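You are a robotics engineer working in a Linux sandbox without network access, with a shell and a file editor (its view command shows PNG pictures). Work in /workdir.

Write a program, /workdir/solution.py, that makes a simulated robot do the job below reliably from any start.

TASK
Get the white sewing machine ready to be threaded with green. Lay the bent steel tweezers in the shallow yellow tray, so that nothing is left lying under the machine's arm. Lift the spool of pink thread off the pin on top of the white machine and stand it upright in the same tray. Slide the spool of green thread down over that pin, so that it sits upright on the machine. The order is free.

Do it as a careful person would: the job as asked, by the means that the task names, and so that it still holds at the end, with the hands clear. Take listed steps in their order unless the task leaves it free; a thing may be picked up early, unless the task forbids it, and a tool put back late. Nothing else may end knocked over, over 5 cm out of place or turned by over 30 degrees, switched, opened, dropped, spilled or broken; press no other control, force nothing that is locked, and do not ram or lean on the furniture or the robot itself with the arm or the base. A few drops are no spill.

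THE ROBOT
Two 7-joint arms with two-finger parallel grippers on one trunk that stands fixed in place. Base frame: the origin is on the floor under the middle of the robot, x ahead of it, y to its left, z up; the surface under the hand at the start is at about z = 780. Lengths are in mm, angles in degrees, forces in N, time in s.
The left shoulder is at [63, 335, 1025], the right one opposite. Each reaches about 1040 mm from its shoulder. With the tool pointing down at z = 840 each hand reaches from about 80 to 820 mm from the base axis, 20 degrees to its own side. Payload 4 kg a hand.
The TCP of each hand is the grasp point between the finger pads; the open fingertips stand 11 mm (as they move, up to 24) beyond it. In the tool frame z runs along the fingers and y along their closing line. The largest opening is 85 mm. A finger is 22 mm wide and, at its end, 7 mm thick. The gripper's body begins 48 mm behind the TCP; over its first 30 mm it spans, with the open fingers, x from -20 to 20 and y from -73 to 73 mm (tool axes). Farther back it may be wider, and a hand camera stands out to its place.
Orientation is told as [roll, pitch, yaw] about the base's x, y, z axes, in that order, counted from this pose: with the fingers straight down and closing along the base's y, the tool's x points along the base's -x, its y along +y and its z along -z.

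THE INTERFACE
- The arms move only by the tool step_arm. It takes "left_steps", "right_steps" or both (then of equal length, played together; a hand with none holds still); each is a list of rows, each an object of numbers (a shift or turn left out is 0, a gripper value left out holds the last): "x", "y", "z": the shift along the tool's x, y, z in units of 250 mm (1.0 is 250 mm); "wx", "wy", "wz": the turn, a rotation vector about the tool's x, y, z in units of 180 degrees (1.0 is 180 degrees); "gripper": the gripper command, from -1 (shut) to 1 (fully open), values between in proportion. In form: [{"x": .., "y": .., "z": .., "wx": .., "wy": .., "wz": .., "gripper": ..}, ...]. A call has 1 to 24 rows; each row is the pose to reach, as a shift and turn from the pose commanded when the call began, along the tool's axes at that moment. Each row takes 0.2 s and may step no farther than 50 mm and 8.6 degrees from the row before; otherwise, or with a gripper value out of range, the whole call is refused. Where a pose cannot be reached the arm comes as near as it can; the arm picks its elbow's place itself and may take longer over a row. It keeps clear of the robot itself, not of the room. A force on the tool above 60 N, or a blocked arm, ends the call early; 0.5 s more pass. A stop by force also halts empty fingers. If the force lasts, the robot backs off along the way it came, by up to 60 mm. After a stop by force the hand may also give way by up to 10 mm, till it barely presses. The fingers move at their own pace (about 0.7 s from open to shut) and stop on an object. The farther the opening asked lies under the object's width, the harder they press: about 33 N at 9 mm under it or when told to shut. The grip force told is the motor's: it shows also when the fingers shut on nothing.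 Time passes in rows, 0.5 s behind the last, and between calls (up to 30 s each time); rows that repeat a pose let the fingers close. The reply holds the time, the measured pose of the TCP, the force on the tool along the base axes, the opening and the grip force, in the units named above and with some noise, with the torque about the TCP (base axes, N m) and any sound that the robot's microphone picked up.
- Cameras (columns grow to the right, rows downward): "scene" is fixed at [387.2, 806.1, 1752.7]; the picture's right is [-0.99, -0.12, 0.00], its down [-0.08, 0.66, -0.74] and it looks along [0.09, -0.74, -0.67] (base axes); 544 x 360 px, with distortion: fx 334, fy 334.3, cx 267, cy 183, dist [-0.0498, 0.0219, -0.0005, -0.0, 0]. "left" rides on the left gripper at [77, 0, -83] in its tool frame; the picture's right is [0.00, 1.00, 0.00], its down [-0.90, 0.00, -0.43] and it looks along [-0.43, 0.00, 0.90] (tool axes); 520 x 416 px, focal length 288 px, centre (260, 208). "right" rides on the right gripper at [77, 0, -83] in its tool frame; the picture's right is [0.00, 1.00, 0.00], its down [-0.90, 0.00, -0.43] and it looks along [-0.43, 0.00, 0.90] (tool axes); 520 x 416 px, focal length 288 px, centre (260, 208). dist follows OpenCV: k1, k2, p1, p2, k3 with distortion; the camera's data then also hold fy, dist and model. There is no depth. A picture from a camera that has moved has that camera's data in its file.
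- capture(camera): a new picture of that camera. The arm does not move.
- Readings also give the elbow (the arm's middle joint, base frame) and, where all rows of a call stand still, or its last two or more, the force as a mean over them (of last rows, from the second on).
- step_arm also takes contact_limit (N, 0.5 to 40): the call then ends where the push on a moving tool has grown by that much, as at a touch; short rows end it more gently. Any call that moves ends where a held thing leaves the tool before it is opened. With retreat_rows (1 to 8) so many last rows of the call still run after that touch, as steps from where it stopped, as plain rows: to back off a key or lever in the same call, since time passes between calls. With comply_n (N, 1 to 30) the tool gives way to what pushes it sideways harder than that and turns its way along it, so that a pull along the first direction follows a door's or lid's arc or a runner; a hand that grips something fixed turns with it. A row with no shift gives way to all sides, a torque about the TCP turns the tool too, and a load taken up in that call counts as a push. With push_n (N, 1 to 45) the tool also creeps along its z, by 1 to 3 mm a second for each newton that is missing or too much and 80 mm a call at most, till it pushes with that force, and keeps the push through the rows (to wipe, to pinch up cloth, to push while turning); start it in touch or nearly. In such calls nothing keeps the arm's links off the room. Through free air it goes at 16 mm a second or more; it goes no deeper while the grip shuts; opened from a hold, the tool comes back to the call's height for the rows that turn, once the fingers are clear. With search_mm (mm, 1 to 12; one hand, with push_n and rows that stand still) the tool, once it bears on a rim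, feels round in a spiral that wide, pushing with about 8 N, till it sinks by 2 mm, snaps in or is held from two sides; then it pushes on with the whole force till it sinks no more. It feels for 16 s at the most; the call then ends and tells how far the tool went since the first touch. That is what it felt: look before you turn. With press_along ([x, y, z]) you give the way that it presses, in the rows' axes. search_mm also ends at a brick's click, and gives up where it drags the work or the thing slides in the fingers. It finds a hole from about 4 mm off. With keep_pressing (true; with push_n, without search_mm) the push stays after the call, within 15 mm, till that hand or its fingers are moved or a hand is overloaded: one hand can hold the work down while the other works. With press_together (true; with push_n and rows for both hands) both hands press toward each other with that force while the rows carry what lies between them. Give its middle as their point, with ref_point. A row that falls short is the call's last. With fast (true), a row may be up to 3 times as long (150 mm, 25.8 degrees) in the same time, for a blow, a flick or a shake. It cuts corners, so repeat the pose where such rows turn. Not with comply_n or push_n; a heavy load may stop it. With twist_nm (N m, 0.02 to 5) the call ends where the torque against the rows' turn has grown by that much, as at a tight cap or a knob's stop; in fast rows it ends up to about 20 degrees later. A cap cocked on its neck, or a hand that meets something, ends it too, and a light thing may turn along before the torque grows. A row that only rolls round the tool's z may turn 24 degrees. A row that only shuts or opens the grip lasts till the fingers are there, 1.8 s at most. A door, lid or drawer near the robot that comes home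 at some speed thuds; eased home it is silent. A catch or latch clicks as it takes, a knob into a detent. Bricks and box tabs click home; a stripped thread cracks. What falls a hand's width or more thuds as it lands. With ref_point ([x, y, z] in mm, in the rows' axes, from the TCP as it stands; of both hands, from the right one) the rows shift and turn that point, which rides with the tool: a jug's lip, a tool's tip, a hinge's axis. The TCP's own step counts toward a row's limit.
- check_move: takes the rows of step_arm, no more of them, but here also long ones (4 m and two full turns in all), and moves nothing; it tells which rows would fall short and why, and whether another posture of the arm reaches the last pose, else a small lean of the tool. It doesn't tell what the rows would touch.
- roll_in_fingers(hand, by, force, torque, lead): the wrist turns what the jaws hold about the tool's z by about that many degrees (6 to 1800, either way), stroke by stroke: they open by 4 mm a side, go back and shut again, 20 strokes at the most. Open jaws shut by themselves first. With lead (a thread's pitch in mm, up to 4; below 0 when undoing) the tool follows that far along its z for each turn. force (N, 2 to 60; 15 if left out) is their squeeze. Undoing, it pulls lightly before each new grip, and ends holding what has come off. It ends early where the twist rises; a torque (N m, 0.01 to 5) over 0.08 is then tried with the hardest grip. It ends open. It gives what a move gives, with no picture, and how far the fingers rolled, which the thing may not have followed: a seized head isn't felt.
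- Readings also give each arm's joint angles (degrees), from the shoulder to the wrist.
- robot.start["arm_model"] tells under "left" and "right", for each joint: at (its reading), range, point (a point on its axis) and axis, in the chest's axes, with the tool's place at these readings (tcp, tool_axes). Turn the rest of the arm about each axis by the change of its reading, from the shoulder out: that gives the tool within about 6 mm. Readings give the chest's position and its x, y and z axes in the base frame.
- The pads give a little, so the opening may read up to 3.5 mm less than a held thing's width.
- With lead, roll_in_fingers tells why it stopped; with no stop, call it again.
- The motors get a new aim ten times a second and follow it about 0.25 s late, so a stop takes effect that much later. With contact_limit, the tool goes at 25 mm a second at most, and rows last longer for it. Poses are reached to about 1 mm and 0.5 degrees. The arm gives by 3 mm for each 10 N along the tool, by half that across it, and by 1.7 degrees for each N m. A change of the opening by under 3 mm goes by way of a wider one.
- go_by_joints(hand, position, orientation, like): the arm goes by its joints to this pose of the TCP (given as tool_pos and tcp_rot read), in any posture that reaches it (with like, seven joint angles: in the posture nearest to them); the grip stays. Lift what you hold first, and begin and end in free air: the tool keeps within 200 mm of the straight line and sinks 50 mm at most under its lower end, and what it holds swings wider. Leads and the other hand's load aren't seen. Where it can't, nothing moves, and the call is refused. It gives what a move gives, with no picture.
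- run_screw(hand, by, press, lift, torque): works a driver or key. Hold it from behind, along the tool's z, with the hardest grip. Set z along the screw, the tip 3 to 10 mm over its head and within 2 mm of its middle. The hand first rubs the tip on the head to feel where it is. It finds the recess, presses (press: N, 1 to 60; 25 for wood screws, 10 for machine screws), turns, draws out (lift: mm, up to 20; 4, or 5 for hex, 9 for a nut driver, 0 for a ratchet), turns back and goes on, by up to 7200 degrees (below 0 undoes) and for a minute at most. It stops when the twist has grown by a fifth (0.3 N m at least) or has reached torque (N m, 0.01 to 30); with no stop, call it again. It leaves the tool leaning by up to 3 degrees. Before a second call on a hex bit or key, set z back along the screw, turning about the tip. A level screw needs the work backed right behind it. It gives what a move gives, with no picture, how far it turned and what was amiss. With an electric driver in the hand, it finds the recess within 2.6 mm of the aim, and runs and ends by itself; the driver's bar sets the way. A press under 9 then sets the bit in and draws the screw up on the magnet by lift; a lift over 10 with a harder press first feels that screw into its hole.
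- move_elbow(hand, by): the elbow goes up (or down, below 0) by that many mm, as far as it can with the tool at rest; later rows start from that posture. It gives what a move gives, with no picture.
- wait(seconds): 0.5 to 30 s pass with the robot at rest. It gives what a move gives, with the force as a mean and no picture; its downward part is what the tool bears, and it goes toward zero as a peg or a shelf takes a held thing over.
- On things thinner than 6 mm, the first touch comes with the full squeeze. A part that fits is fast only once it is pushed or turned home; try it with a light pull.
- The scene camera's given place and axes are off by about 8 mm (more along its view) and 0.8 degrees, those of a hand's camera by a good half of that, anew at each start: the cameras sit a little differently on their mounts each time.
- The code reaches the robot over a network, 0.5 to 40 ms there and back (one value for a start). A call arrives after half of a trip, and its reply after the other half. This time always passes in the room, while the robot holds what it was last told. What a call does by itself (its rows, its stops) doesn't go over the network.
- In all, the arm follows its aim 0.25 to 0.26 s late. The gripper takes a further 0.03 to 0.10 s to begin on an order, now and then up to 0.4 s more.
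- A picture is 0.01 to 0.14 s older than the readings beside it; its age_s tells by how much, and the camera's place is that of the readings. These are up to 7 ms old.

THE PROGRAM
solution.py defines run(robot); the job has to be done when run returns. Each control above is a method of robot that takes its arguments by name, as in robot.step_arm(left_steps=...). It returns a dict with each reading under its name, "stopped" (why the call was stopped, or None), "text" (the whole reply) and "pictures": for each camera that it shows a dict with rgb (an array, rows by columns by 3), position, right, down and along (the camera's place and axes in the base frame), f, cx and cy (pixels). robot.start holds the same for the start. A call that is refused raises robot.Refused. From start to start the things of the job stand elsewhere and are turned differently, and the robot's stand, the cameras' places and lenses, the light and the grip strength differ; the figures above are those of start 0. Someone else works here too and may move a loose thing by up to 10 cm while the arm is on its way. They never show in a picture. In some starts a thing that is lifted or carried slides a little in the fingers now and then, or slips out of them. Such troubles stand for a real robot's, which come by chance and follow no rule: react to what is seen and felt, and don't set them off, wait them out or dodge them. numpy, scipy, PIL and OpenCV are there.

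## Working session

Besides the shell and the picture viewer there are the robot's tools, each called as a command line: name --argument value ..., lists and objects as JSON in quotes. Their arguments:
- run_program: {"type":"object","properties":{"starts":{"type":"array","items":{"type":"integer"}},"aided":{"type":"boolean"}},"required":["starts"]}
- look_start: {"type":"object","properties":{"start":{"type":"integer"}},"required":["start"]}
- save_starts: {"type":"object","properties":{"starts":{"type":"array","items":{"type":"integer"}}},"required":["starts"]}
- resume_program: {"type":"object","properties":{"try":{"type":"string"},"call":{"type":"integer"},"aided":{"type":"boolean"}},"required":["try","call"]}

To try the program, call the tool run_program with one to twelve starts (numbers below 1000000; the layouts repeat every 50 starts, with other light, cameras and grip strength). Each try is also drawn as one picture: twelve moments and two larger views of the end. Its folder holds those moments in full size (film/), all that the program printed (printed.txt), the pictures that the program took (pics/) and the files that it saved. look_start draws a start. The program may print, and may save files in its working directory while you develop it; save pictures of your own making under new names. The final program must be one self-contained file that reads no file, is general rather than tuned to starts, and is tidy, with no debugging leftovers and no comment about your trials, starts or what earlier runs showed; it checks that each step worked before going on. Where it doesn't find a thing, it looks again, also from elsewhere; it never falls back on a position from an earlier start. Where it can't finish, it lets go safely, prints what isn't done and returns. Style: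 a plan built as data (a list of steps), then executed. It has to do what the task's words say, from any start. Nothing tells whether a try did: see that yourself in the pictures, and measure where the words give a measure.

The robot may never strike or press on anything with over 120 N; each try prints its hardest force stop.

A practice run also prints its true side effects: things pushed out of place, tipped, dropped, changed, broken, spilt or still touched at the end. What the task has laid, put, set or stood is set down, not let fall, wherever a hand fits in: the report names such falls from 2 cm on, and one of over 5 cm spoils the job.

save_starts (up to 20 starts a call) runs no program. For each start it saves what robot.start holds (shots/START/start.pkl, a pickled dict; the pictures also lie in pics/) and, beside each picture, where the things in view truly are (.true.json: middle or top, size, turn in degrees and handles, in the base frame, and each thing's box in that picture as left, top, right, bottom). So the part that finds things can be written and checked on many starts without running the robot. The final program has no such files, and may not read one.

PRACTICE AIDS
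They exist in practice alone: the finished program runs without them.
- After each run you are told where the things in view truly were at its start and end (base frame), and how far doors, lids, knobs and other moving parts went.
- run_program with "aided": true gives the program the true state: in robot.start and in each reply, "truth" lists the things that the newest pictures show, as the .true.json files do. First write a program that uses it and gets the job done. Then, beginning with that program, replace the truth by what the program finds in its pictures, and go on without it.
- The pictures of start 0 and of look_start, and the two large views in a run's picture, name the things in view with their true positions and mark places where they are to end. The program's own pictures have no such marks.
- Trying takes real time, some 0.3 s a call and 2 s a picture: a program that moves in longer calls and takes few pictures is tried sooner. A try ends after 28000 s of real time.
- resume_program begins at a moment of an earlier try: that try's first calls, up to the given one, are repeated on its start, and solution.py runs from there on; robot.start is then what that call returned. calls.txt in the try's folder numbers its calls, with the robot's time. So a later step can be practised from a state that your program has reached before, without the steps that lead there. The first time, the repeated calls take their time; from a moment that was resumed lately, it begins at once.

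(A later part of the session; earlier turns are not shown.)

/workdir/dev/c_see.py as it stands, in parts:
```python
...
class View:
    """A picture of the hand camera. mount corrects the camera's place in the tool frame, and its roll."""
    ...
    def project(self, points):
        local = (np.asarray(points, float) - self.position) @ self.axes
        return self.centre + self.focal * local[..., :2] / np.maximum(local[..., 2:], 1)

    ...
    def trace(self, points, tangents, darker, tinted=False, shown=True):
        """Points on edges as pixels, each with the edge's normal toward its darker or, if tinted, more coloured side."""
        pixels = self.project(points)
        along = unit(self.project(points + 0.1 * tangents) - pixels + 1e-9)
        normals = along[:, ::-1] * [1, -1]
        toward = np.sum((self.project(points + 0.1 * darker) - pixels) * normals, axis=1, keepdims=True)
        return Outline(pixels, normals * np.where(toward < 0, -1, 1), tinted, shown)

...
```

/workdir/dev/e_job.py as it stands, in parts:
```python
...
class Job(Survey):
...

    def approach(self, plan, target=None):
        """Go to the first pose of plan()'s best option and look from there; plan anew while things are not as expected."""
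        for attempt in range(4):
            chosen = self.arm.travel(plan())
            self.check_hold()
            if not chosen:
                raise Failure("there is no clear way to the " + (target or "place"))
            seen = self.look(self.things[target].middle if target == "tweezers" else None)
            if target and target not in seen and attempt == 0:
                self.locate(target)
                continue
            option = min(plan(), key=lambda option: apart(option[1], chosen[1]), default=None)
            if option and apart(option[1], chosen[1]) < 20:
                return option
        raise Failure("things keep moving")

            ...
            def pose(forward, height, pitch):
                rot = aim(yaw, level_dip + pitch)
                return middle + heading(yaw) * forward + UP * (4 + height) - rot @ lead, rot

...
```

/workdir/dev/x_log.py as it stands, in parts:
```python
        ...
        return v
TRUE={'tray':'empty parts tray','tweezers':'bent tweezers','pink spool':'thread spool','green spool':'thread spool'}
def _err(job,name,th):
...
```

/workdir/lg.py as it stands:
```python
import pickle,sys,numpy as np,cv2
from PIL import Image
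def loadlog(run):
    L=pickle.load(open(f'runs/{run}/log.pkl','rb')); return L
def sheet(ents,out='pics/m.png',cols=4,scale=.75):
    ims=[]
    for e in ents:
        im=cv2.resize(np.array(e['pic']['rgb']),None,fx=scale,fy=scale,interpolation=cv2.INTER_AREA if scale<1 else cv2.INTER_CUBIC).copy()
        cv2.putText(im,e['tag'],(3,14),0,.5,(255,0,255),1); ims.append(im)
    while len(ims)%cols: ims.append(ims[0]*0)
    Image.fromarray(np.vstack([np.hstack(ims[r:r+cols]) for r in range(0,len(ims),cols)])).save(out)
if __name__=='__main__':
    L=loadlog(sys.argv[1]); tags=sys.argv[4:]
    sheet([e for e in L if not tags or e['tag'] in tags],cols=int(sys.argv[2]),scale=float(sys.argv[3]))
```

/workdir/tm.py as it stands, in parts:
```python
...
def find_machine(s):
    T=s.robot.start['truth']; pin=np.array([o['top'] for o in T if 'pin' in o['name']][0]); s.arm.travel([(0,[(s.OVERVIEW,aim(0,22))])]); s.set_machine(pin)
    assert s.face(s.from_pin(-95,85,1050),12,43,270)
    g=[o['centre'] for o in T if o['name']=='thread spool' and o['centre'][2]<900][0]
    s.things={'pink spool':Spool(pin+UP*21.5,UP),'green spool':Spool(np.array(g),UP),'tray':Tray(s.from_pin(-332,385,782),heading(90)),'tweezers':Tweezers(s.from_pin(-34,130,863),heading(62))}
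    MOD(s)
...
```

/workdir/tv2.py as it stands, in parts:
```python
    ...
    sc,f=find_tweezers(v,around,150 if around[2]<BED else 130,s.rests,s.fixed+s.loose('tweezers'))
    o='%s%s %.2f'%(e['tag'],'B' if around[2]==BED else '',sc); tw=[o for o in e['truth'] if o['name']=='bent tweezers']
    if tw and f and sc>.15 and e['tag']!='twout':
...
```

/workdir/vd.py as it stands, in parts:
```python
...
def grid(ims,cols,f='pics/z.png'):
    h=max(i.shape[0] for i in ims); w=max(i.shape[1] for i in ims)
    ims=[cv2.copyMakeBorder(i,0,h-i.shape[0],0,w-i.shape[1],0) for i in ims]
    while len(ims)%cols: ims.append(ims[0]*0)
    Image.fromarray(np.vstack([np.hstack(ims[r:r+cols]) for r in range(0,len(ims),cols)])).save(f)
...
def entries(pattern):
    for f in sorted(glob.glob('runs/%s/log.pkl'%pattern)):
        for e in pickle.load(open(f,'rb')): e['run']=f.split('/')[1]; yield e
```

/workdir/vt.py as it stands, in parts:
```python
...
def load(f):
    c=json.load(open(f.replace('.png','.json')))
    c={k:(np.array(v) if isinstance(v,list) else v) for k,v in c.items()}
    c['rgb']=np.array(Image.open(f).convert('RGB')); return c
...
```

View /workdir/runs/022_start8/film.png

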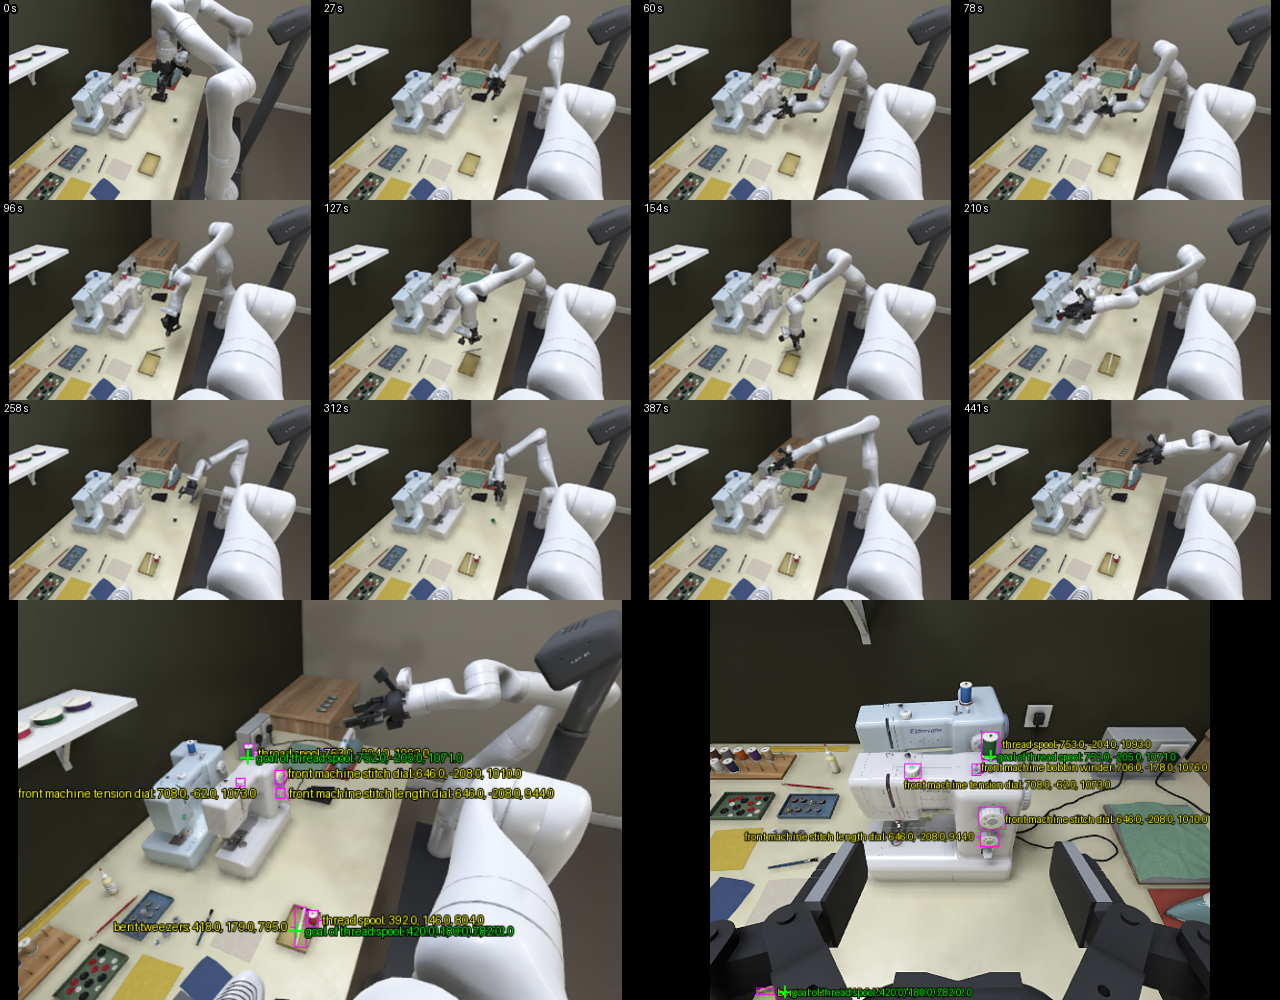

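```bash
cd /workdir && cat > tr.sh <<'E'
#!/bin/bash
# compact trace: tr.sh run [from [to]] (robot seconds)
python3 - "$@" <<'P'
import sys,re
run=sys.argv[1]; a=float(sys.argv[2]) if len(sys.argv)>2 else 0; b=float(sys.argv[3]) if len(sys.argv)>3 else 1e9
t=0; out=[]
for l in open('/workdir/runs/%s/trace.txt'%run):
    l=l.rstrip()
    m=re.match(r' *(\d+\.\d) (\w+)',l)
    if m: t=float(m[1])
    if not a<=t<=b: continue
    l=re.sub(r'cpu [\d.]+|stopped in row|\(right hand\): the force on the tool changed by as much as was asked; the|\(right hand\):|; the commanded pose.*?(?=\[|$)|cost -?\d+|call \d+|gap 8\d\.\d|->','',l)
    l=re.sub(r'(\d)\.(?=[ \]])',r'\1',l); l=re.sub(r'-0(?=[ \]])','0',l); l=re.sub(r' +',' ',l).replace('[ ','[').replace(' ]',']').strip()
    if m and m[2]=='locate' and 'FAIL' not in l: continue
    if m and m[2] in('travel','approach'): out.append('\n' if m[2]=='travel' else ' ')
    out.append(l+'; ')
print(''.join(out))
P
E
chmod +x tr.sh; ./tr.sh 022_start9 55 330; ./tr.sh 022_start13 55 480
```

```text
56.5 travel [528 -8 923] yaw 0 dip 26; pic 4; saw tw err[-1 -1 -2] 0 clarity 0.74; 
64.0 travel [557 -22 929] yaw 0 dip 25; pic 5; saw tw err[-3 -1 -2] 0 clarity 0.86;  65.0 approach tweezers [656 -20 883] yaw 0 dip 25; stop 6 [655.4 -20.4 880] [-0.3 -0.3 -0.8] gap 55.2; 76.2 lower [656 -20 877] 2.5; shut tweezers gap 1.6 [-19.3 -0.5 14] [42 0 91]; 
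86.1 travel [315 146 916] yaw 56 dip 34; pic 6 gap 1.6 hold [-19.3 -0.5 14] tw err[-4 -4 0] 0; saw tr err[-1 -1 0] 0;  87.1 approach tray [369 228 816] yaw 57 dip 26; stop 4 [369.4 227.4 809.5] [0.6 -0.4 0.7] gap 1.6; 98.5 lower [369 228 812] [[0 1 0]; [0 -1 1]; [1 0 0]] -2.3; 99.4 release 18; 
107.3 travel [358 180 941] yaw 75 dip 69; pic 7; saw tr err[0 -1 0] 0 | tw err[3 8 -1] 1 clarity 0.88; 
117.5 travel [373 232 921] yaw 58 dip 90; pic 8; saw gr err[-2 -1 0] 0/0 | tr err[0 0 0] 0 | tw err[4 9 -1] 1 clarity 0.69;  118.5 approach tweezers [374 233 812] yaw 58 dip 90; stop 7 [372.8 232.9 806.3] [0.1 0.1 0.9] gap 25.8; 130.5 lower [374 233 806] 0.3; shut tweezers gap 1.9 [12.4 0.8 21.9] [100 0 0]; 
140.2 travel [366 237 964] yaw 123 dip 99; pic 9 gap 2.1 hold [12.4 0.8 21.9] tw err[-5 8 -2] -2; saw gr err[-2 -1 0] 0/0 | tr err[-2 0 0] 0;  141.2 approach tray [373 223 815] yaw 123 dip 91; stop 2 [373.7 223.2 814.1] [-0.3 0.3 0.8] gap 2.1; 152.9 lower [373 223 811] [[-1 1 0]; [1 1 0]; [0 0 -1]] 3.5; 153.8 release 18; 
158.8 travel [355 183 947] yaw 75 dip 69; pic 10; saw tr err[-1 0 0] 0 | tw err[2 -9 -1] 0 clarity 0.86; 
168.8 travel [375 217 921] yaw 121 dip 90; pic 11; saw gr err[-3 -3 0] 0/0 | tr err[-1 -1 0] 0 | tw err[-14 19 -1] 1 clarity 0.70;  169.8 approach tweezers [379 213 812] yaw 123 dip 90; stop 7 [379.7 212.8 806.1] [0.2 -0.7 1.2] gap 26.6; 181.9 lower [379 213 806] 0.1; shut tweezers gap 2.0 [37.8 -0.1 22.4] [100 0 0]; 
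189.3 travel [379 216 969] yaw 122 dip 100; pic 12 gap 2.0 hold [37.8 -0.1 22.4] tw err[-13 19 -5] -1; saw gr err[-3 -3 0] 0/0 | tr err[-1 -1 0] 0;  190.3 approach tray [388 203 816] yaw 123 dip 92; stop 5 [388.3 203.6 820.5] [0.6 0.2 0.1] gap 2.0; stop 3 [387.6 204.8 819.9] [-0.5 0.4 0.2] gap 2.0; 202.2 lower [388 203 812] [[-1 1 0]; [1 1 0]; [0 0 -1]] 7.9; 203.2 release 18; 
208.2 travel [355 185 950] yaw 75 dip 69; pic 13; saw tr err[-1 0 0] 0 | tw err[2 -7 -9] 0 clarity 0.76; 
217.8 travel [377 219 921] yaw 123 dip 90; pic 14; saw gr err[-2 -3 1] 0/0 | tr err[0 -1 0] 0 | tw err[6 -13 -9] 0 clarity 0.81;  218.9 approach tweezers [375 224 812] yaw 123 dip 90; stop 7 [374.4 224.8 806.4] [0 0.4 1] gap 26.0; 230.2 lower [375 224 806] 0.4; shut tweezers gap 1.7 [-25.6 0.3 22] [100 0 0]; 
240.9 travel [347 194 958] yaw -122 dip 99; pic 15 gap 1.7 hold [-25.6 0.3 22] tw err[8 12 -6] -1; saw tr err[-1 0 0] 0;  241.9 approach tray [355 207 813] yaw -122 dip 91; stop 4 [354.2 207.5 808.2] [0 0.3 0] gap 1.7; 252.8 lower [355 207 809] [[-1 -1 0]; [-1 1 0]; [0 0 -1]] -1.1; 253.8 release 18; 
263.5 travel [355 179 942] yaw 75 dip 69; pic 16; saw tr err[-1 -1 0] 0 | tw err[2 -3 -1] 0 clarity 0.83; 
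276.0 travel [574 -157 1156] yaw 0 dip 26; pic 17; saw pi err[0 -1 -1] 0/0; 
281.2 travel [629 -143 1168] yaw -9 dip 29; pic 18; saw pi err[0 0 -1] 0/0;  282.2 approach pink spool [697 -154 1163] yaw -9 dip 29; shut pink spool gap 26.9 [-5.6 -0.7 9.8] [87 0 -50]; pic 19 gap 26.9 hold [-4.7 -0.1 9.5] pi err[0 0 0] 1/1; pic 20 gap 26.9 hold [-4.8 0 9.4] pi err[0 0 0] 1/1; 
307.3 travel [277 192 902] yaw 0 dip 31; pic 21 gap 26.9 hold [-5 -0.1 9.5] pi err[0 0 1] 0/0; saw tr err[-1 0 0] 0; 
322.5 travel [328 166 909] yaw 75 dip 34; pic 22 gap 26.9 hold [-5.4 0 9.8] pi err[0 0 1] 1/2; saw tr err[-2 -1 0] 0;  323.5 approach tray [351 255 813] yaw 75 dip 33; stop 14 [351.4 255.3 814.8] [0.8 0.5 -0.4] gap 26.9; 

56.9 travel [854 -18 929] yaw 0 dip 25; pic 5; saw tw err[-4 0 -2] 1 clarity 0.90;  57.9 approach tweezers [954 -18 883] yaw 0 dip 25; stop 6 [954.3 -18.5 881] [-0.4 -0.6 1] gap 56.2; 69.2 lower [954 -18 877] 3.6; shut tweezers gap 0.2 [-20.4 0 14.6] [42 0 91]; stop 1 the held thing left the tool[953.3 -18.2 889.3] [0 -0.4 0.1] gap 0.2; 
80.8 travel [807 -68 930] yaw 44 dip 61; pic 6; saw clarity 0.07; 
92.1 travel [825 -36 923] yaw 14 dip 26; pic 7; saw tw err[-5 1 -2] 1 clarity 0.80; 
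100.5 travel [851 -25 930] yaw 4 dip 25; pic 8; saw tw err[-3 2 -2] 1 clarity 0.75;  101.5 approach tweezers [952 -16 885] yaw 4 dip 25; stop 7 [951.9 -15.6 879.9] [-0.5 -0.2 1.8] gap 36.0; 113.8 lower [952 -16 879] 1.2; shut tweezers gap 1.6 [-13.6 -0.1 15.9] [42 0 91]; 
125.6 travel [610 137 913] yaw 57 dip 34;  125.6 approach tray FAIL the fingers lost the tweezers; STOP joints stopped the held thing left the tool; 
131.6 travel [599 92 939] yaw 74 dip 69; pic 9; saw gr err[-3 -3 0] 0/0 | tr err[-3 -3 0] 0 | tw err[-1 -7 4] -1 clarity 0.77; 
141.4 travel [564 112 907] yaw 72 dip 59; pic 10; saw tr err[-3 -4 0] 0 | tw err[-91 -31 4] 12 clarity 0.49; 
152.0 travel [489 135 919] yaw 85 dip 90; pic 11; saw tr err[-2 -2 0] 0 | tw err[-1 -2 4] -1 clarity 1.01; 
161.1 travel [563 117 907] yaw 72 dip 59; pic 12; saw tr err[-3 -4 0] 0 | tw err[-91 -30 4] 11 clarity 0.53; 
170.8 travel [489 136 919] yaw 84 dip 90; pic 13; saw tr err[-2 -2 0] 0 | tw err[-2 -2 4] -1 clarity 1.01;  171.8 approach tweezers FAIL things keep moving; 
178.2 travel [564 113 939] yaw 74 dip 69; pic 14; saw tr err[-3 -5 0] 0 | tw err[-96 -37 4] 15 clarity 0.54; 
186.3 travel [484 129 919] yaw 88 dip 90; pic 15; saw tr err[-2 -2 0] 0 | tw err[-2 -3 4] -1 clarity 1.02; 
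195.3 travel [563 116 907] yaw 72 dip 59; pic 16; saw tr err[-3 -4 0] 0 | tw err[-91 -30 4] 11 clarity 0.52; 
204.7 travel [489 136 919] yaw 84 dip 90; pic 17; saw tr err[-2 -2 0] 0 | tw err[-2 -3 4] -1 clarity 1.01; 
213.4 travel [563 116 907] yaw 72 dip 59; pic 18; saw tr err[-4 -4 0] 0 | tw err[-94 -53 4] 14 clarity 0.57;  214.5 approach tweezers FAIL things keep moving; 
220.6 travel [472 63 939] yaw 74 dip 69; pic 19; saw gr err[-3 -2 0] 0/0 | tr err[-4 -4 0] 0 | tw err[-4 -1 4] -2 clarity 0.61; 
227.9 travel [560 118 907] yaw 70 dip 59; pic 20; saw tr err[-3 -4 0] 0 | tw err[-94 -26 4] 12 clarity 0.60; 
237.6 travel [486 140 919] yaw 85 dip 90; pic 21; saw tr err[-2 -2 0] 0 | tw err[-2 -2 4] -1 clarity 1.02; 
247.3 travel [563 117 907] yaw 72 dip 59; pic 22; saw tr err[-3 -3 0] 0 | tw err[-92 -27 4] 12 clarity 0.55; 
257.3 travel [488 139 919] yaw 85 dip 90; pic 23; saw tr err[-2 -2 0] 0 | tw err[-2 -2 4] -1 clarity 1.02;  258.4 approach tweezers FAIL things keep moving; 
264.8 travel [564 114 939] yaw 74 dip 69; pic 24; saw tr err[-3 -5 0] 0 | tw err[-97 -17 4] 17 clarity 0.55; 
273.2 travel [865 -152 1156] yaw 0 dip 26; pic 25; saw pi err[-2 1 -1] 0/0; 
279.0 travel [924 -167 1163] yaw 9 dip 26; pic 26; saw pi err[-1 0 -1] 0/0;  280.1 approach pink spool [995 -155 1163] yaw 9 dip 26; shut pink spool gap 27.8 [-7.3 0.3 9.2] [90 0 -44]; pic 27 gap 27.8 hold [-6.4 0 10.4] pi err[0 0 0] 0/0; pic 28 gap 27.8 hold [-6.4 0.1 10.2] pi err[0 0 0] 0/0; 
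306.2 travel [577 111 894] yaw 45 dip 25; pic 29 gap 27.8 hold [-6.4 0.1 10.1] pi err[0 -1 -1] 0/0; saw tr err[-4 -3 0] 0;  307.2 approach tray [649 187 814] yaw 44 dip 25; stop 14 [648.2 186.5 814] [0.7 0.7 0] gap 27.1; 320.6 lower [649 187 814] 0.3; 321.5 release 38; 
327.8 travel [586 76 899] yaw 59 dip 33; pic 30; saw pi err[-1 1 -3] 0/0 | tr err[-4 -2 0] 0; 
336.1 travel [617 -157 896] yaw 74 dip 33; pic 31; saw gr err[-2 -2 0] 0/0 | pi err[-1 1 -3] 0/0 | tr err[-4 -2 0] 0; 
342.0 travel [614 -95 872] yaw 59 dip 26; pic 32; saw gr err[-2 -1 0] 0/0 | pi err[-1 1 -3] 0/0 | tr err[-4 -2 0] 0;  343.1 approach green spool [651 -33 872] yaw 59 dip 26; shut green spool gap 27.7 [-5.8 1.2 8.9] [90 0 -44]; STOP joints stopped the held thing left the tool; 
364.1 travel [937 -164 1158] yaw 9 dip 26;  364.1 approach FAIL the fingers lost the green spool; 
368.6 travel [813 -163 1139] yaw 0 dip 26; pic 33; saw gr err[-4 4 0] 90/90; 
378.5 travel [797 -32 924] yaw -161 dip 116; pic 34; saw gr err[2 -1 0] 90/90;  379.5 approach green spool [845 -23 869] yaw -163 dip 116; shut green spool gap 27.3 [2.8 0.6 15.3] [90 0 -44]; 
391.2 travel None;  391.2 approach FAIL there is no clear way to the place; 
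401.1 travel [572 -261 894] yaw 75 dip 29; pic 35 gap 26.9 hold [4.4 0 14.6] gr err[0 0 -2] 5/4; saw pi err[-1 1 -3] 0/0 | tr err[-4 -2 0] 0;  402.1 approach [599 -165 805] yaw 75 dip 28; stop 15 [599.1 -165.3 804] [0.7 0.5 1] gap 26.9; 412.8 lower [599 -165 805] -0.5; 413.7 release 38; 
418.2 travel [568 -280 896] yaw 74 dip 33; pic 36; saw gr err[-2 -1 0] 0/0 | pi err[-1 1 -3] 0/0 | tr err[-4 -2 0] 0; 
425.4 travel [561 -220 872] yaw 59 dip 26; pic 37; saw gr err[-2 -1 0] 0/0 | pi err[-1 1 -3] 0/0 | tr err[-4 -2 0] 0;  426.4 approach green spool [597 -157 872] yaw 59 dip 26; shut green spool gap 27.6 [-4.9 1.2 9.2] [90 0 -44]; 
446.8 travel [937 -164 1157] yaw 9 dip 25; pic 38 gap 26.8 hold [-4.6 0.1 9.3] gr err[0 -1 0] 0/0; saw;  447.8 approach [996 -155 1101] yaw 9 dip 25; stop 22 [995.4 -155.5 1101.1] [-0.8 -0.4 1] gap 26.8; 458.6 lower [996 -155 1101] 0.5; pic 39 gap 26.8 hold [-3.7 0.5 5.8] gr err[-3 -1 2] 5/0; 459.6 seated True; 461.3 release 46; 
466.4 travel [869 -155 1159] yaw 0 dip 26; pic 40; saw gr err[-1 0 -1] 0/0; 
473.7 travel [469 99 939] yaw 74 dip 69; pic 41; saw pi err[-1 -2 -3] 0/0 | tr err[-4 -4 0] 0 | tw err[-5 -1 4] -2 clarity 0.50; 
```

```bash
cd /workdir && sed -n '33,56p;110,120p;131,141p' runs/022_start8/calls.txt | cut -c1-260; ./tr.sh 022_start13 480 | cut -c1-260 | tail -32
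```

```text
33 84.5 s capture
34 88.7 s step_arm
35 90.0 s step_arm
36 95.8 s go_by_joints
37 97.3 s step_arm
38 98.3 s wait
39 98.3 s capture
40 105.7 s go_by_joints
41 106.7 s wait
42 106.7 s capture
43 111.8 s step_arm
44 116.4 s step_arm
45 118.4 s step_arm
46 119.1 s step_arm
47 120.0 s step_arm
48 120.7 s step_arm
49 122.6 s step_arm
50 126.6 s go_by_joints
51 129.0 s go_by_joints
52 133.7 s go_by_joints
53 135.2 s step_arm
54 136.2 s wait
55 136.2 s capture
56 143.5 s go_by_joints
110 264.3 s capture
111 267.2 s step_arm
112 271.5 s step_arm
113 272.6 s step_arm
114 275.6 s step_arm
115 280.2 s go_by_joints
116 282.9 s go_by_joints
117 285.2 s go_by_joints
118 291.7 s go_by_joints
119 293.2 s step_arm
120 294.3 s wait
131 316.6 s capture
132 318.5 s step_arm
133 323.9 s step_arm
134 325.1 s step_arm
135 328.0 s step_arm
136 334.3 s go_by_joints
137 339.8 s go_by_joints
138 341.3 s go_by_joints
139 344.4 s go_by_joints
140 346.0 s step_arm
141 347.0 s wait
590.6 travel [563 117 907] yaw 72 dip 59; pic 55; saw pi err[-1 -1 -3] 0/0 | tr err[-3 -3 0] 0 | tw err[-95 -90 4] 14 clarity 0.54;  591.6 approach tweezers FAIL things keep moving; 
597.4 travel [471 26 939] yaw 74 dip 69; pic 56; saw pi err[-1 -2 -3] 0/0 | tr err[-3 -3 0] 0 | tw err[7 25 4] -1 clarity 0.71; 
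604.1 travel [571 144 907] yaw 72 dip 59; pic 57; saw pi err[-1 -1 -2] 0/0 | tr err[-3 -4 0] 0 | tw err[-4 -11 4] -4 clarity 0.56;  605.1 approach tweezers [592 196 812] yaw 69 dip 59; stop 7 [591 195.7 806] [0.7 0.4 1] gap 26.2; 616.8 lower [592 196 806] -0.3
623.8 travel [544 51 939] yaw 74 dip 69; pic 58; saw pi err[-1 -2 -3] 0/0 | tr err[-2 -4 0] 0 | tw err[0 -3 4] -2 clarity 0.76; 
632.3 travel [512 182 907] yaw 69 dip 59; pic 59; saw pi err[-1 -1 -3] 0/0 | tr err[-5 -3 0] 0 | tw err[-2 -4 4] -2 clarity 0.63;  633.4 approach tweezers [530 232 812] yaw 69 dip 59; stop 7 [531.2 231.9 806.1] [-0.8 0 -0.4] gap 25.5; 644.7 lower [530 232 806]
649.2 travel None;  649.2 approach tray FAIL there is no clear way to the tray; 
654.9 travel [639 -117 956] yaw 45 dip 70; pic 60 gap 8.5 hold [-16.5 -0.9 18.4] tw err[-3 -2 5] -1; saw;  655.9 approach [669 -87 814] yaw 45 dip 62; stop 4 [669.1 -87.2 806.7] [0.9 0.3 0.6] gap 8.5; 668.2 lower [669 -87 810] [[1 1 0]; [1 -1 0]; [0 0 -1]] -3.
674.2 travel [650 -141 938] yaw 74 dip 69; pic 61; saw tw err[-2 -4 4] -1 clarity 0.76; 
683.1 travel [616 60 896] yaw 74 dip 33; pic 62; saw pi err[-2 0 -3] 0/0 | tr err[-4 -3 0] 0; 
692.3 travel [875 -187 1156] yaw 14 dip 26; pic 63; saw gr err[-1 0 -1] 0/0; 
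699.3 travel [651 -145 939] yaw 74 dip 69; pic 64; saw tw err[-3 -7 4] -2 clarity 0.72; 
707.5 travel [664 -97 919] yaw 43 dip 90; pic 65; saw tw err[-2 -3 4] -1 clarity 0.98;  708.5 approach tweezers [665 -93 810] yaw 45 dip 90; stop 7 [665.5 -92.7 803.8] [0.6 -0.8 0.2] gap 25.6; 719.3 lower [665 -93 804] -0.2; shut tweezers gap 8.7 [-0.5 -0.2 21
724.0 travel None;  724.0 approach tray FAIL there is no clear way to the tray; 
727.6 travel [617 -138 959] yaw 45 dip 100; pic 66 gap 8.7 hold [-0.5 -0.2 21.5] tw err[-2 -2 4] 0; saw;  728.6 approach [605 -149 812] yaw 45 dip 92; stop 5 [605.3 -149.3 804.8] [0.9 0.6 1.5] gap 8.7; 740.0 lower [605 -149 808] [[1 1 0]; [1 -1 0]; [0 0 -1]] -
745.9 travel [591 -200 938] yaw 74 dip 69; pic 67; saw tw err[-9 -10 4] -1 clarity 0.58; 
754.7 travel [598 -158 919] yaw 43 dip 90; pic 68; saw tw err[-2 -2 4] -1 clarity 1.00;  755.7 approach tweezers [596 -158 810] yaw 43 dip 90; stop 7 [595.6 -158.4 803.8] [-0.5 -0.8 0.6] gap 26.1; 766.0 lower [596 -158 804] -0.2; shut tweezers gap 8.7 [12.3 0 
770.4 travel None;  770.4 approach tray FAIL there is no clear way to the tray; 
774.9 travel [608 -147 961] yaw 45 dip 100; pic 69 gap 8.7 hold [12.3 0 20.8] tw err[-2 -2 4] 0; saw;  775.9 approach [596 -158 811] yaw 45 dip 92; stop 4 [596.4 -157.9 804.6] [0.3 -0.4 0.2] gap 8.7; 787.6 lower [596 -158 807] [[1 1 0]; [1 -1 0]; [0 0 -1]] -2.
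793.9 travel [591 -200 939] yaw 74 dip 69; pic 70; saw tw err[-4 -7 4] -1 clarity 0.64; 
802.9 travel [603 -154 919] yaw 43 dip 90; pic 71; saw tw err[-1 -3 4] -1 clarity 1.00;  803.9 approach tweezers [606 -150 810] yaw 43 dip 90; stop 7 [605.9 -150.8 803.7] [0.3 -1 1] gap 25.9; 814.4 lower [606 -150 804] -0.3; shut tweezers gap 8.7 [0.5 -0.6 21.
823.2 travel [591 -199 939] yaw 74 dip 69; pic 72; saw tw err[-5 -6 4] -1 clarity 0.65; 
831.9 travel [601 -153 919] yaw 42 dip 90; pic 73; saw tw err[-2 -2 4] -1 clarity 1.00;  832.9 approach tweezers [604 -149 810] yaw 42 dip 90; stop 7 [603.7 -149.6 803.8] [0.3 -0.3 0.4] gap 26.1; 843.7 lower [604 -149 804] -0.2; shut tweezers gap 8.9 [-0.1 -0.
848.4 travel None;  848.4 approach tray FAIL there is no clear way to the tray; 
853.5 travel [621 -153 959] yaw 0 dip 99; pic 74 gap 8.9 hold [-0.1 -0.6 20.8] tw err[-1 0 4] 0; saw;  854.5 approach [606 -153 811] yaw 0 dip 91; stop 4 [606.1 -152.8 805.4] [0.1 0.3 0.2] gap 8.9; 866.0 lower [606 -153 807] [[1 0 0]; [0 -1 0]; [0 0 -1]] -1.6;
873.3 travel [592 -202 940] yaw 74 dip 69; pic 75; saw tw err[-6 -5 4] -3 clarity 0.65; 
884.4 travel [601 -158 919] yaw -3 dip 90; pic 76; saw tw err[-3 -2 4] -1 clarity 0.81;  885.4 approach tweezers [604 -155 810] yaw -1 dip 90; stop 7 [604.8 -155.1 803.8] [-0.4 0.1 0] gap 25.6; 896.2 lower [604 -155 804] -0.2; shut tweezers gap 8.5 [-0.6 -0.1 
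900.8 travel None;  900.8 approach tray FAIL there is no clear way to the tray; 
905.8 travel [622 -152 959] yaw 0 dip 100;  906.8 approach FAIL the fingers lost the tweezers; STOP joints stopped the held thing left the tool; 
913.9 travel [604 -203 939] yaw 74 dip 69; pic 77; saw tw err[-140 35 4] -88 clarity 0.79; 
923.5 travel [615 62 896] yaw 74 dip 33; pic 78; saw pi err[-1 0 -3] 0/0 | tr err[-4 -3 0] 0; 
932.6 travel [875 -187 1156] yaw 14 dip 26; pic 79; saw gr err[-1 0 -1] 0/0; 
938.7 travel [385 -150 1300] yaw 0 dip 22; 
```

```bash
cd /workdir && cat > sh.py <<'E'
"""sh.py run cols scale idx[:x,y,w,h|:name] ... -> pics/z.png"""
import sys; from vd import *
run,cols,sc=sys.argv[1],int(sys.argv[2]),float(sys.argv[3]); ims=[]
for a in sys.argv[4:]:
    r=run
    if '/' in a: r,a=a.split('/')
    L=pickle.load(open('runs/%s/log.pkl'%r,'rb'))
    i,*b=a.split(':'); e=L[int(i)]; im=e['pic']['rgb']
    if b:
        if ',' in b[0]: x,y,w,h=map(int,b[0].split(','))
        else:
            n={'tw':'tweezers','gr':'green spool','pi':'pink spool','tr':'tray'}[b[0]]; w=h=int(b[1]) if len(b)>1 else 60
            p=View(e['pic'],e['gap'],e['mount']).project(e['things'][n][0] if n in e['things'] else L[int(i)+1]['things'][n][0]) if 0 else View(e['pic'],e['gap'],e['mount']).project(L[min(int(i)+1,len(L)-1)]['things'][n][0])
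            x,y=int(p[0]-w/2),int(p[1]-h/2)
        im=cv2.copyMakeBorder(im,300,300,300,300,0)[y+300:y+300+h,x+300:x+300+w]
    im=cv2.resize(im,None,fx=sc,fy=sc,interpolation=cv2.INTER_CUBIC); cv2.putText(im,i,(3,14),0,.5,(255,0,0),1); ims.append(im)
grid(ims,cols)
E
python3 sh.py 022_start8 4 5 32:gr 021_start3/18:gr 20:gr 13:pi 23:gr 24:gr 27:gr 28:gr
```

```text
Traceback (most recent call last):
  File "/workdir/sh.py", line 16, in <module>
    im=cv2.resize(im,None,fx=sc,fy=sc,interpolation=cv2.INTER_CUBIC); cv2.putText(im,i,(3,14),0,.5,(255,0,0),1); ims.append(im)
cv2.error: OpenCV(4.12.0) /io/opencv/modules/imgproc/src/resize.cpp:4208: error: (-215:Assertion failed) !ssize.empty() in function 'resize'
```

View /workdir/pics/z.png

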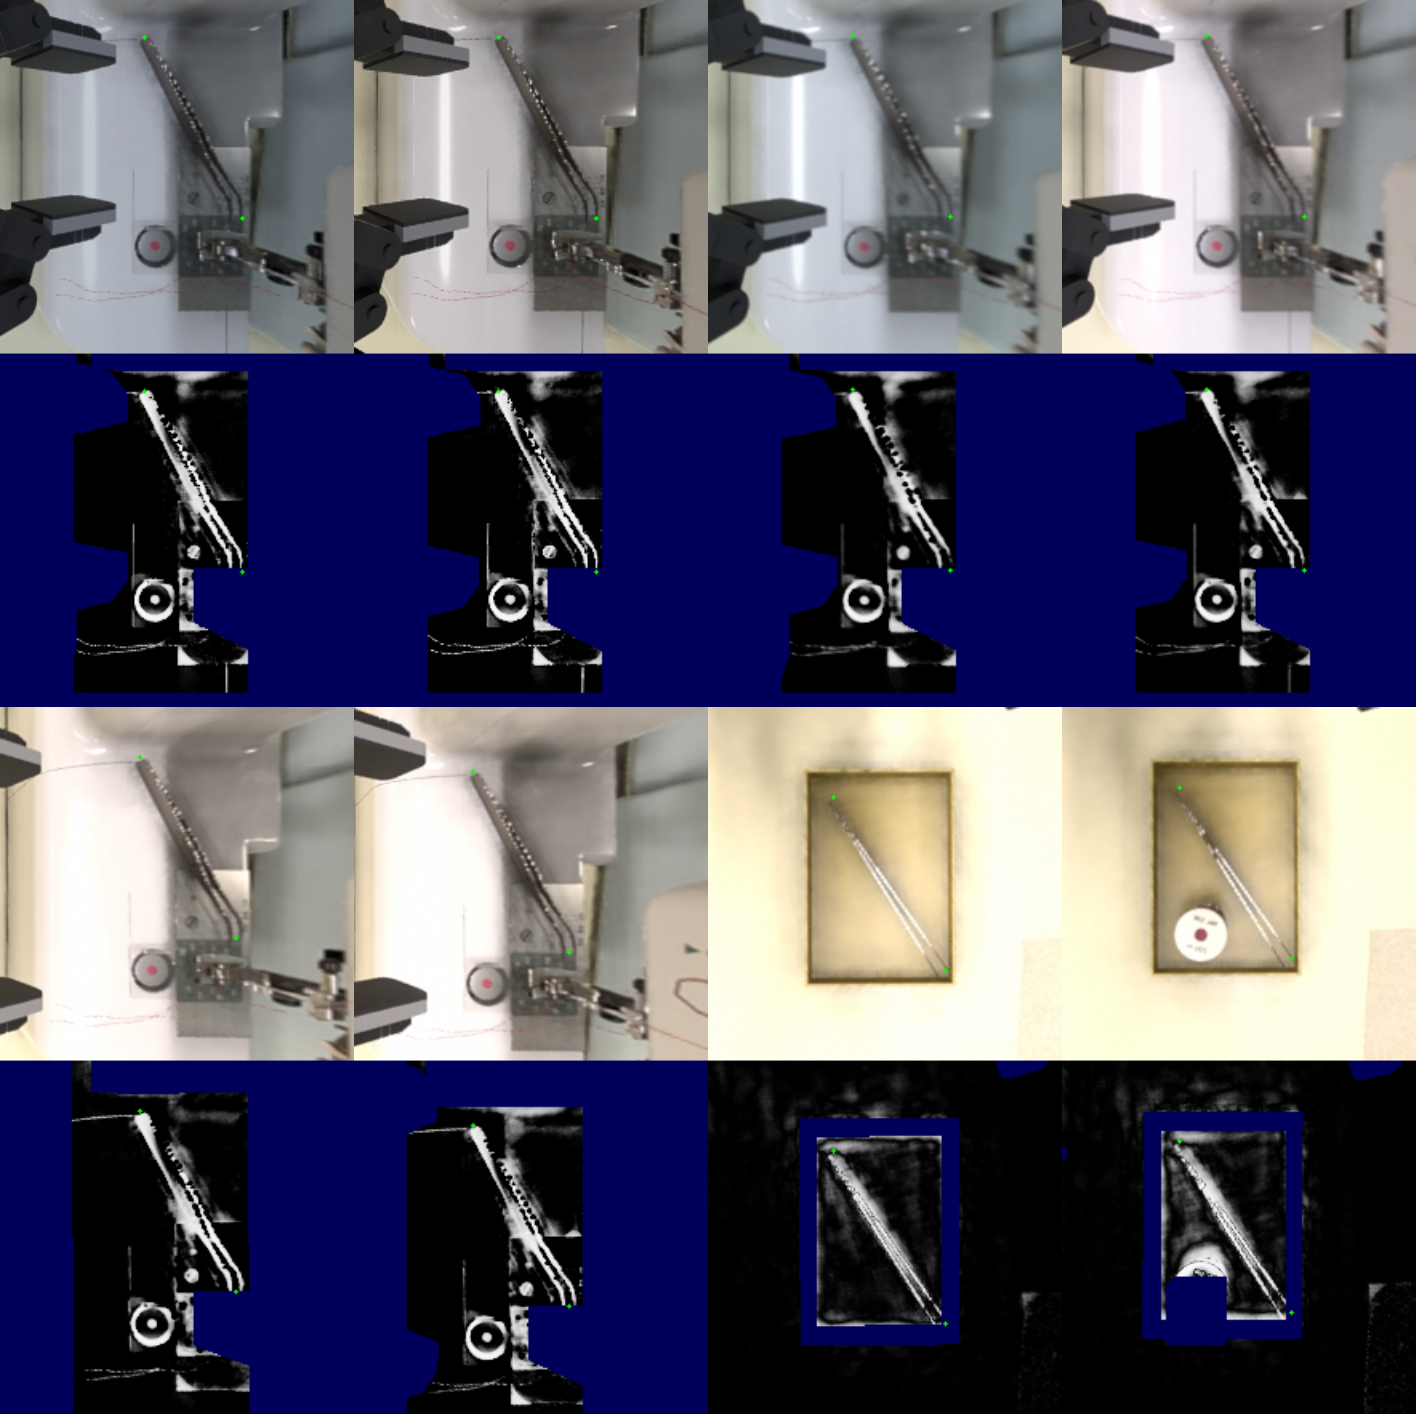

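```bash
cd /workdir && cat > sh.py <<'E'
"""sh.py run cols scale [run/]idx[:x,y,w,h|:tw|gr|pi|tr[:size]] ... -> pics/z.png"""
import sys,functools; from vd import *
run,cols,sc=sys.argv[1],int(sys.argv[2]),float(sys.argv[3]); ims=[]
load=functools.lru_cache(lambda r:pickle.load(open('runs/%s/log.pkl'%r,'rb')))
for a in sys.argv[4:]:
    r=run
    if '/' in a: r,a=a.split('/')
    L=load(r); i,*b=a.split(':'); e=L[int(i)]; im=e['pic']['rgb']
    if b:
        if ',' in b[0]: x,y,w,h=map(int,b[0].split(','))
        else:
            n={'tw':'bent tweezers','gr':'thread spool','pi':'thread spool','tr':'empty parts tray'}[b[0]]; w=h=int(b[1]) if len(b)>1 else 60
            v=View(e['pic'],e['gap'],e['mount']); P=[np.array(o.get('centre') or o['top']) for o in e['truth'] if o['name']==n]
            p=v.project(min(P,key=lambda p:np.linalg.norm(p-v.position))); x,y=int(p[0]-w/2),int(p[1]-h/2)
        im=cv2.copyMakeBorder(im,300,300,300,300,0)[y+300:y+300+h,x+300:x+300+w]
    im=cv2.resize(im,None,fx=sc,fy=sc,interpolation=cv2.INTER_CUBIC); cv2.putText(im,i,(3,14),0,.5,(255,0,0),1); ims.append(im)
grid(ims,cols)
E
python3 sh.py 022_start8 5 3 32:gr:80 021_start3/18:gr:80 20:gr:80 13:pi:80 23:gr:80 24:gr:80 27:gr:80 28:gr:80 29:gr:80 16:pi:80
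```

```text
Traceback (most recent call last):
  File "/workdir/sh.py", line 16, in <module>
    im=cv2.resize(im,None,fx=sc,fy=sc,interpolation=cv2.INTER_CUBIC); cv2.putText(im,i,(3,14),0,.5,(255,0,0),1); ims.append(im)
cv2.error: OpenCV(4.12.0) /io/opencv/modules/imgproc/src/resize.cpp:4208: error: (-215:Assertion failed) !ssize.empty() in function 'resize'
```

View /workdir/pics/z.png

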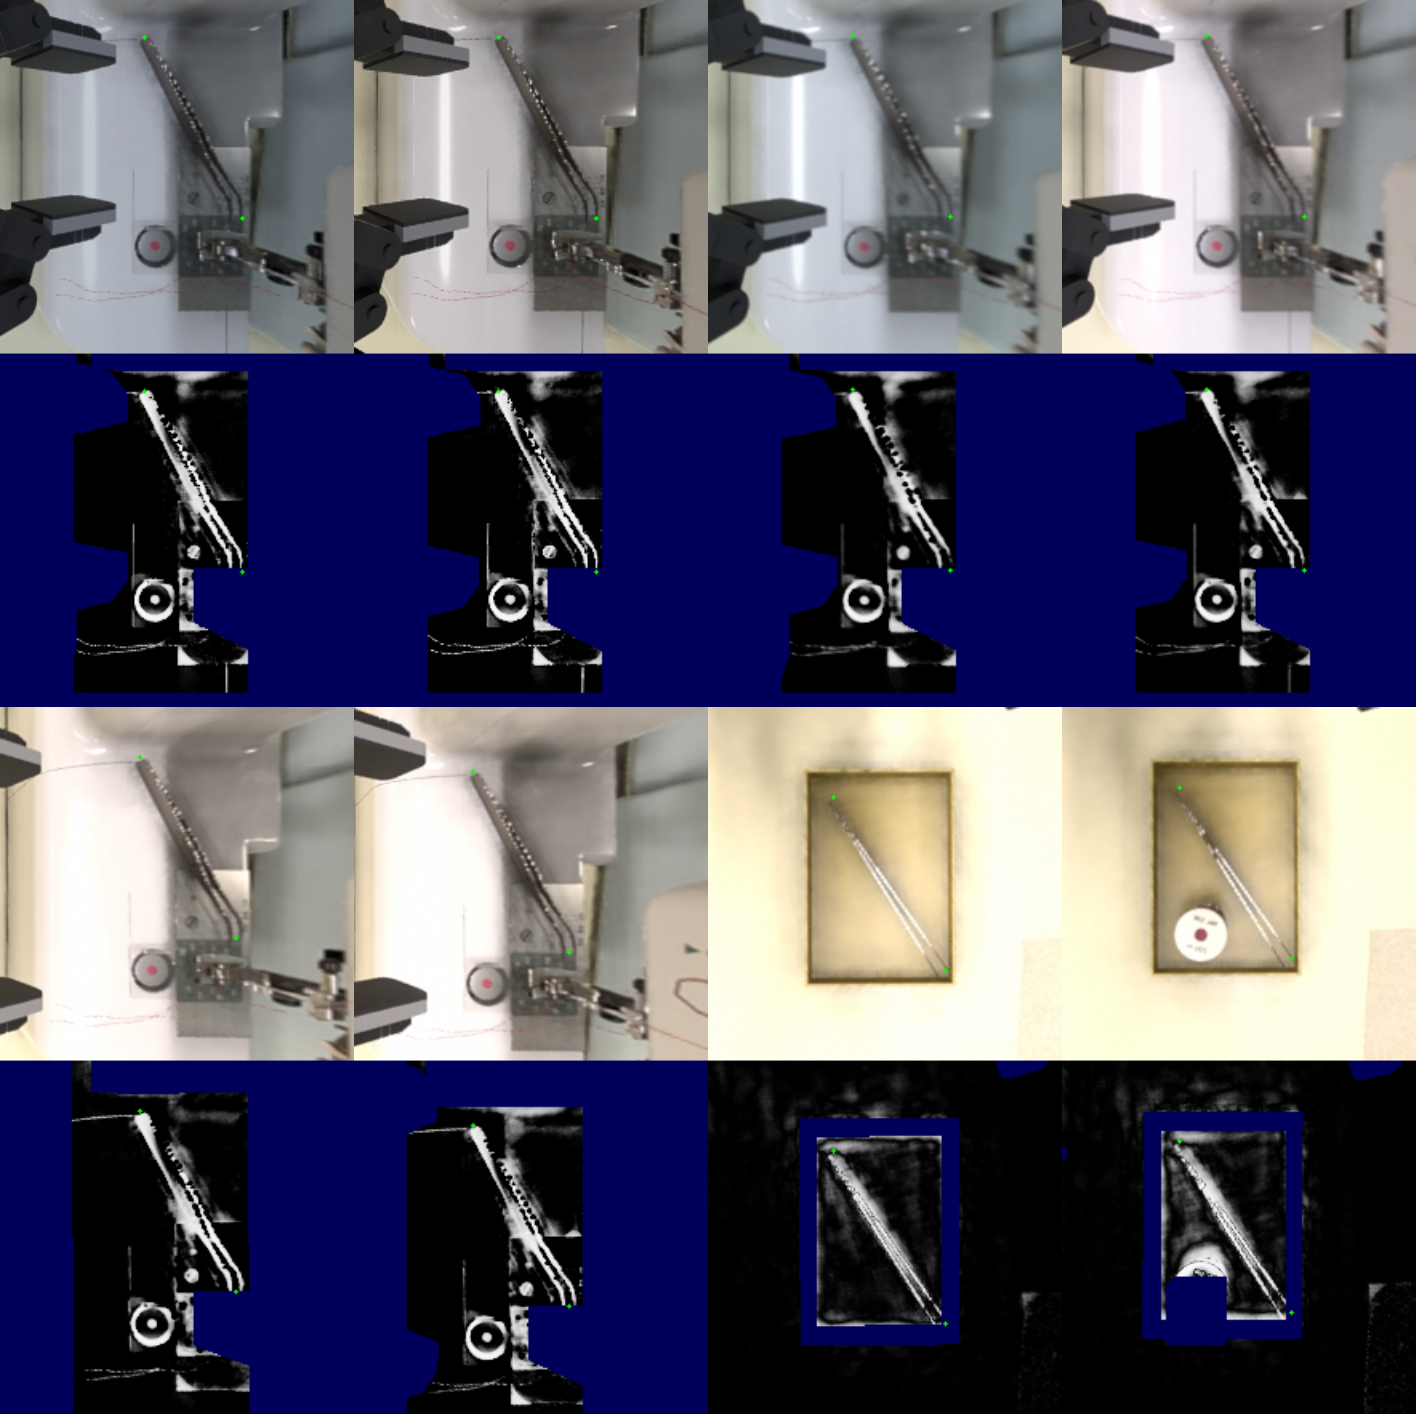

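```bash
cd /workdir && python3 - <<'E'
from vd import *
L=pickle.load(open('runs/022_start8/log.pkl','rb'))
for i in (32,20,13,23,24,29,16):
    e=L[i]; v=View(e['pic'],e['gap'],e['mount'])
    print(i,e['pic']['rgb'].shape,[(o.get('centre'),o.get('tilt'),v.project(o['centre'])) for o in e['truth'] if o['name']=='thread spool'])
print([o for o in L[8]['truth'] if 'twe' in o['name']])
E
```

```text
32 (416, 520, 3) [([392.0, 146.0, 804.0], 0, array([-132.16,  519.57])), ([753.0, -204.0, 1093.0], 180, array([259.54, 169.28]))]
20 (416, 520, 3) [([392.0, 146.0, 804.0], 0, array([267.53,  13.56])), ([380.0, -213.0, 801.0], 0, array([257.41, 224.82]))]
13 (416, 520, 3) [([752.0, -205.0, 1093.0], 0, array([260.42, 224.83])), ([380.0, -213.0, 801.0], 0, array([338.39, 749.92])), ([958.0, -163.0, 1093.0], 0, array([194.54,  77.82]))]
23 (416, 520, 3) [([392.0, 146.0, 804.0], 0, array([205.34,  -8.91])), ([385.0, -195.0, 794.0], 90, array([259.42, 172.51]))]
24 (416, 520, 3) [([392.0, 146.0, 804.0], 0, array([116.29, 281.71])), ([385.0, -195.0, 794.0], 90, array([260.68, 154.67]))]
29 (416, 520, 3) [([392.0, 146.0, 804.0], 0, array([-141.18,  511.89])), ([696.0, -224.0, 1151.0], 180, array([259.56, 253.46])), ([958.0, -163.0, 1093.0], 0, array([290.94,  59.39]))]
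16 (416, 520, 3) [([336.0, 208.0, 887.0], 6, array([258.35, 299.62])), ([380.0, -213.0, 801.0], 0, array([804.68, 275.28]))]
[{'name': 'bent tweezers', 'centre': [422.0, 83.0, 791.0], 'size': [128.0, 4.0, 9.0], 'yaw': 43.0, 'tilt': 90, 'foot_top_z': [777.0, 804.0]}, {'name': 'tweezers leg', 'centre': [412.0, 73.0, 792.0], 'moves': 'turns', 'axis': [-0.68, 0.73, 0.0], 'pivot': [384.0, 48.0, 783.0], 'now': -0.0, 'shut_open': [0.0, 3.0]}]
```

```bash
cd /workdir && sed -i 's/key=lambda p:np.linalg.norm(p-v.position))/key=lambda p:np.linalg.norm(v.project(p)-[260,220]))/' sh.py && rm pics/z.png; python3 sh.py 022_start8 5 3 32:gr:80 021_start3/18:gr:80 20:gr:80 13:pi:80 23:gr:80 24:gr:80 27:gr:80 28:gr:80 29:gr:80 16:pi:80; ls pics/z.png
```

```text
pics/z.png
```

View /workdir/pics/z.png

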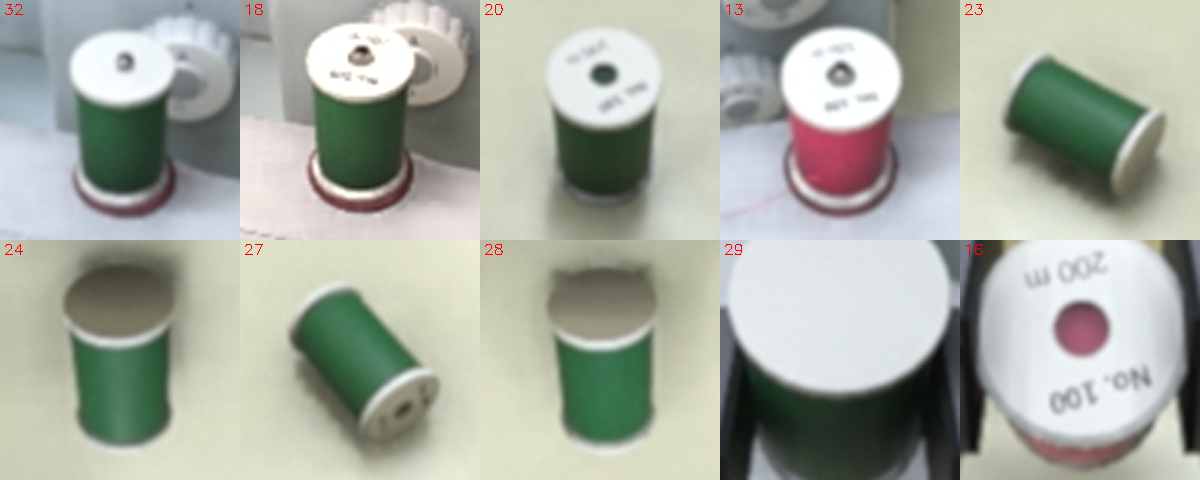

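```bash
cd /workdir && rm pics/z.png; python3 sh.py 022_start13 3 0.8 10 11 14 77 022_start8/7 022_start8/8; ls pics/z.png
```

```text
pics/z.png
```

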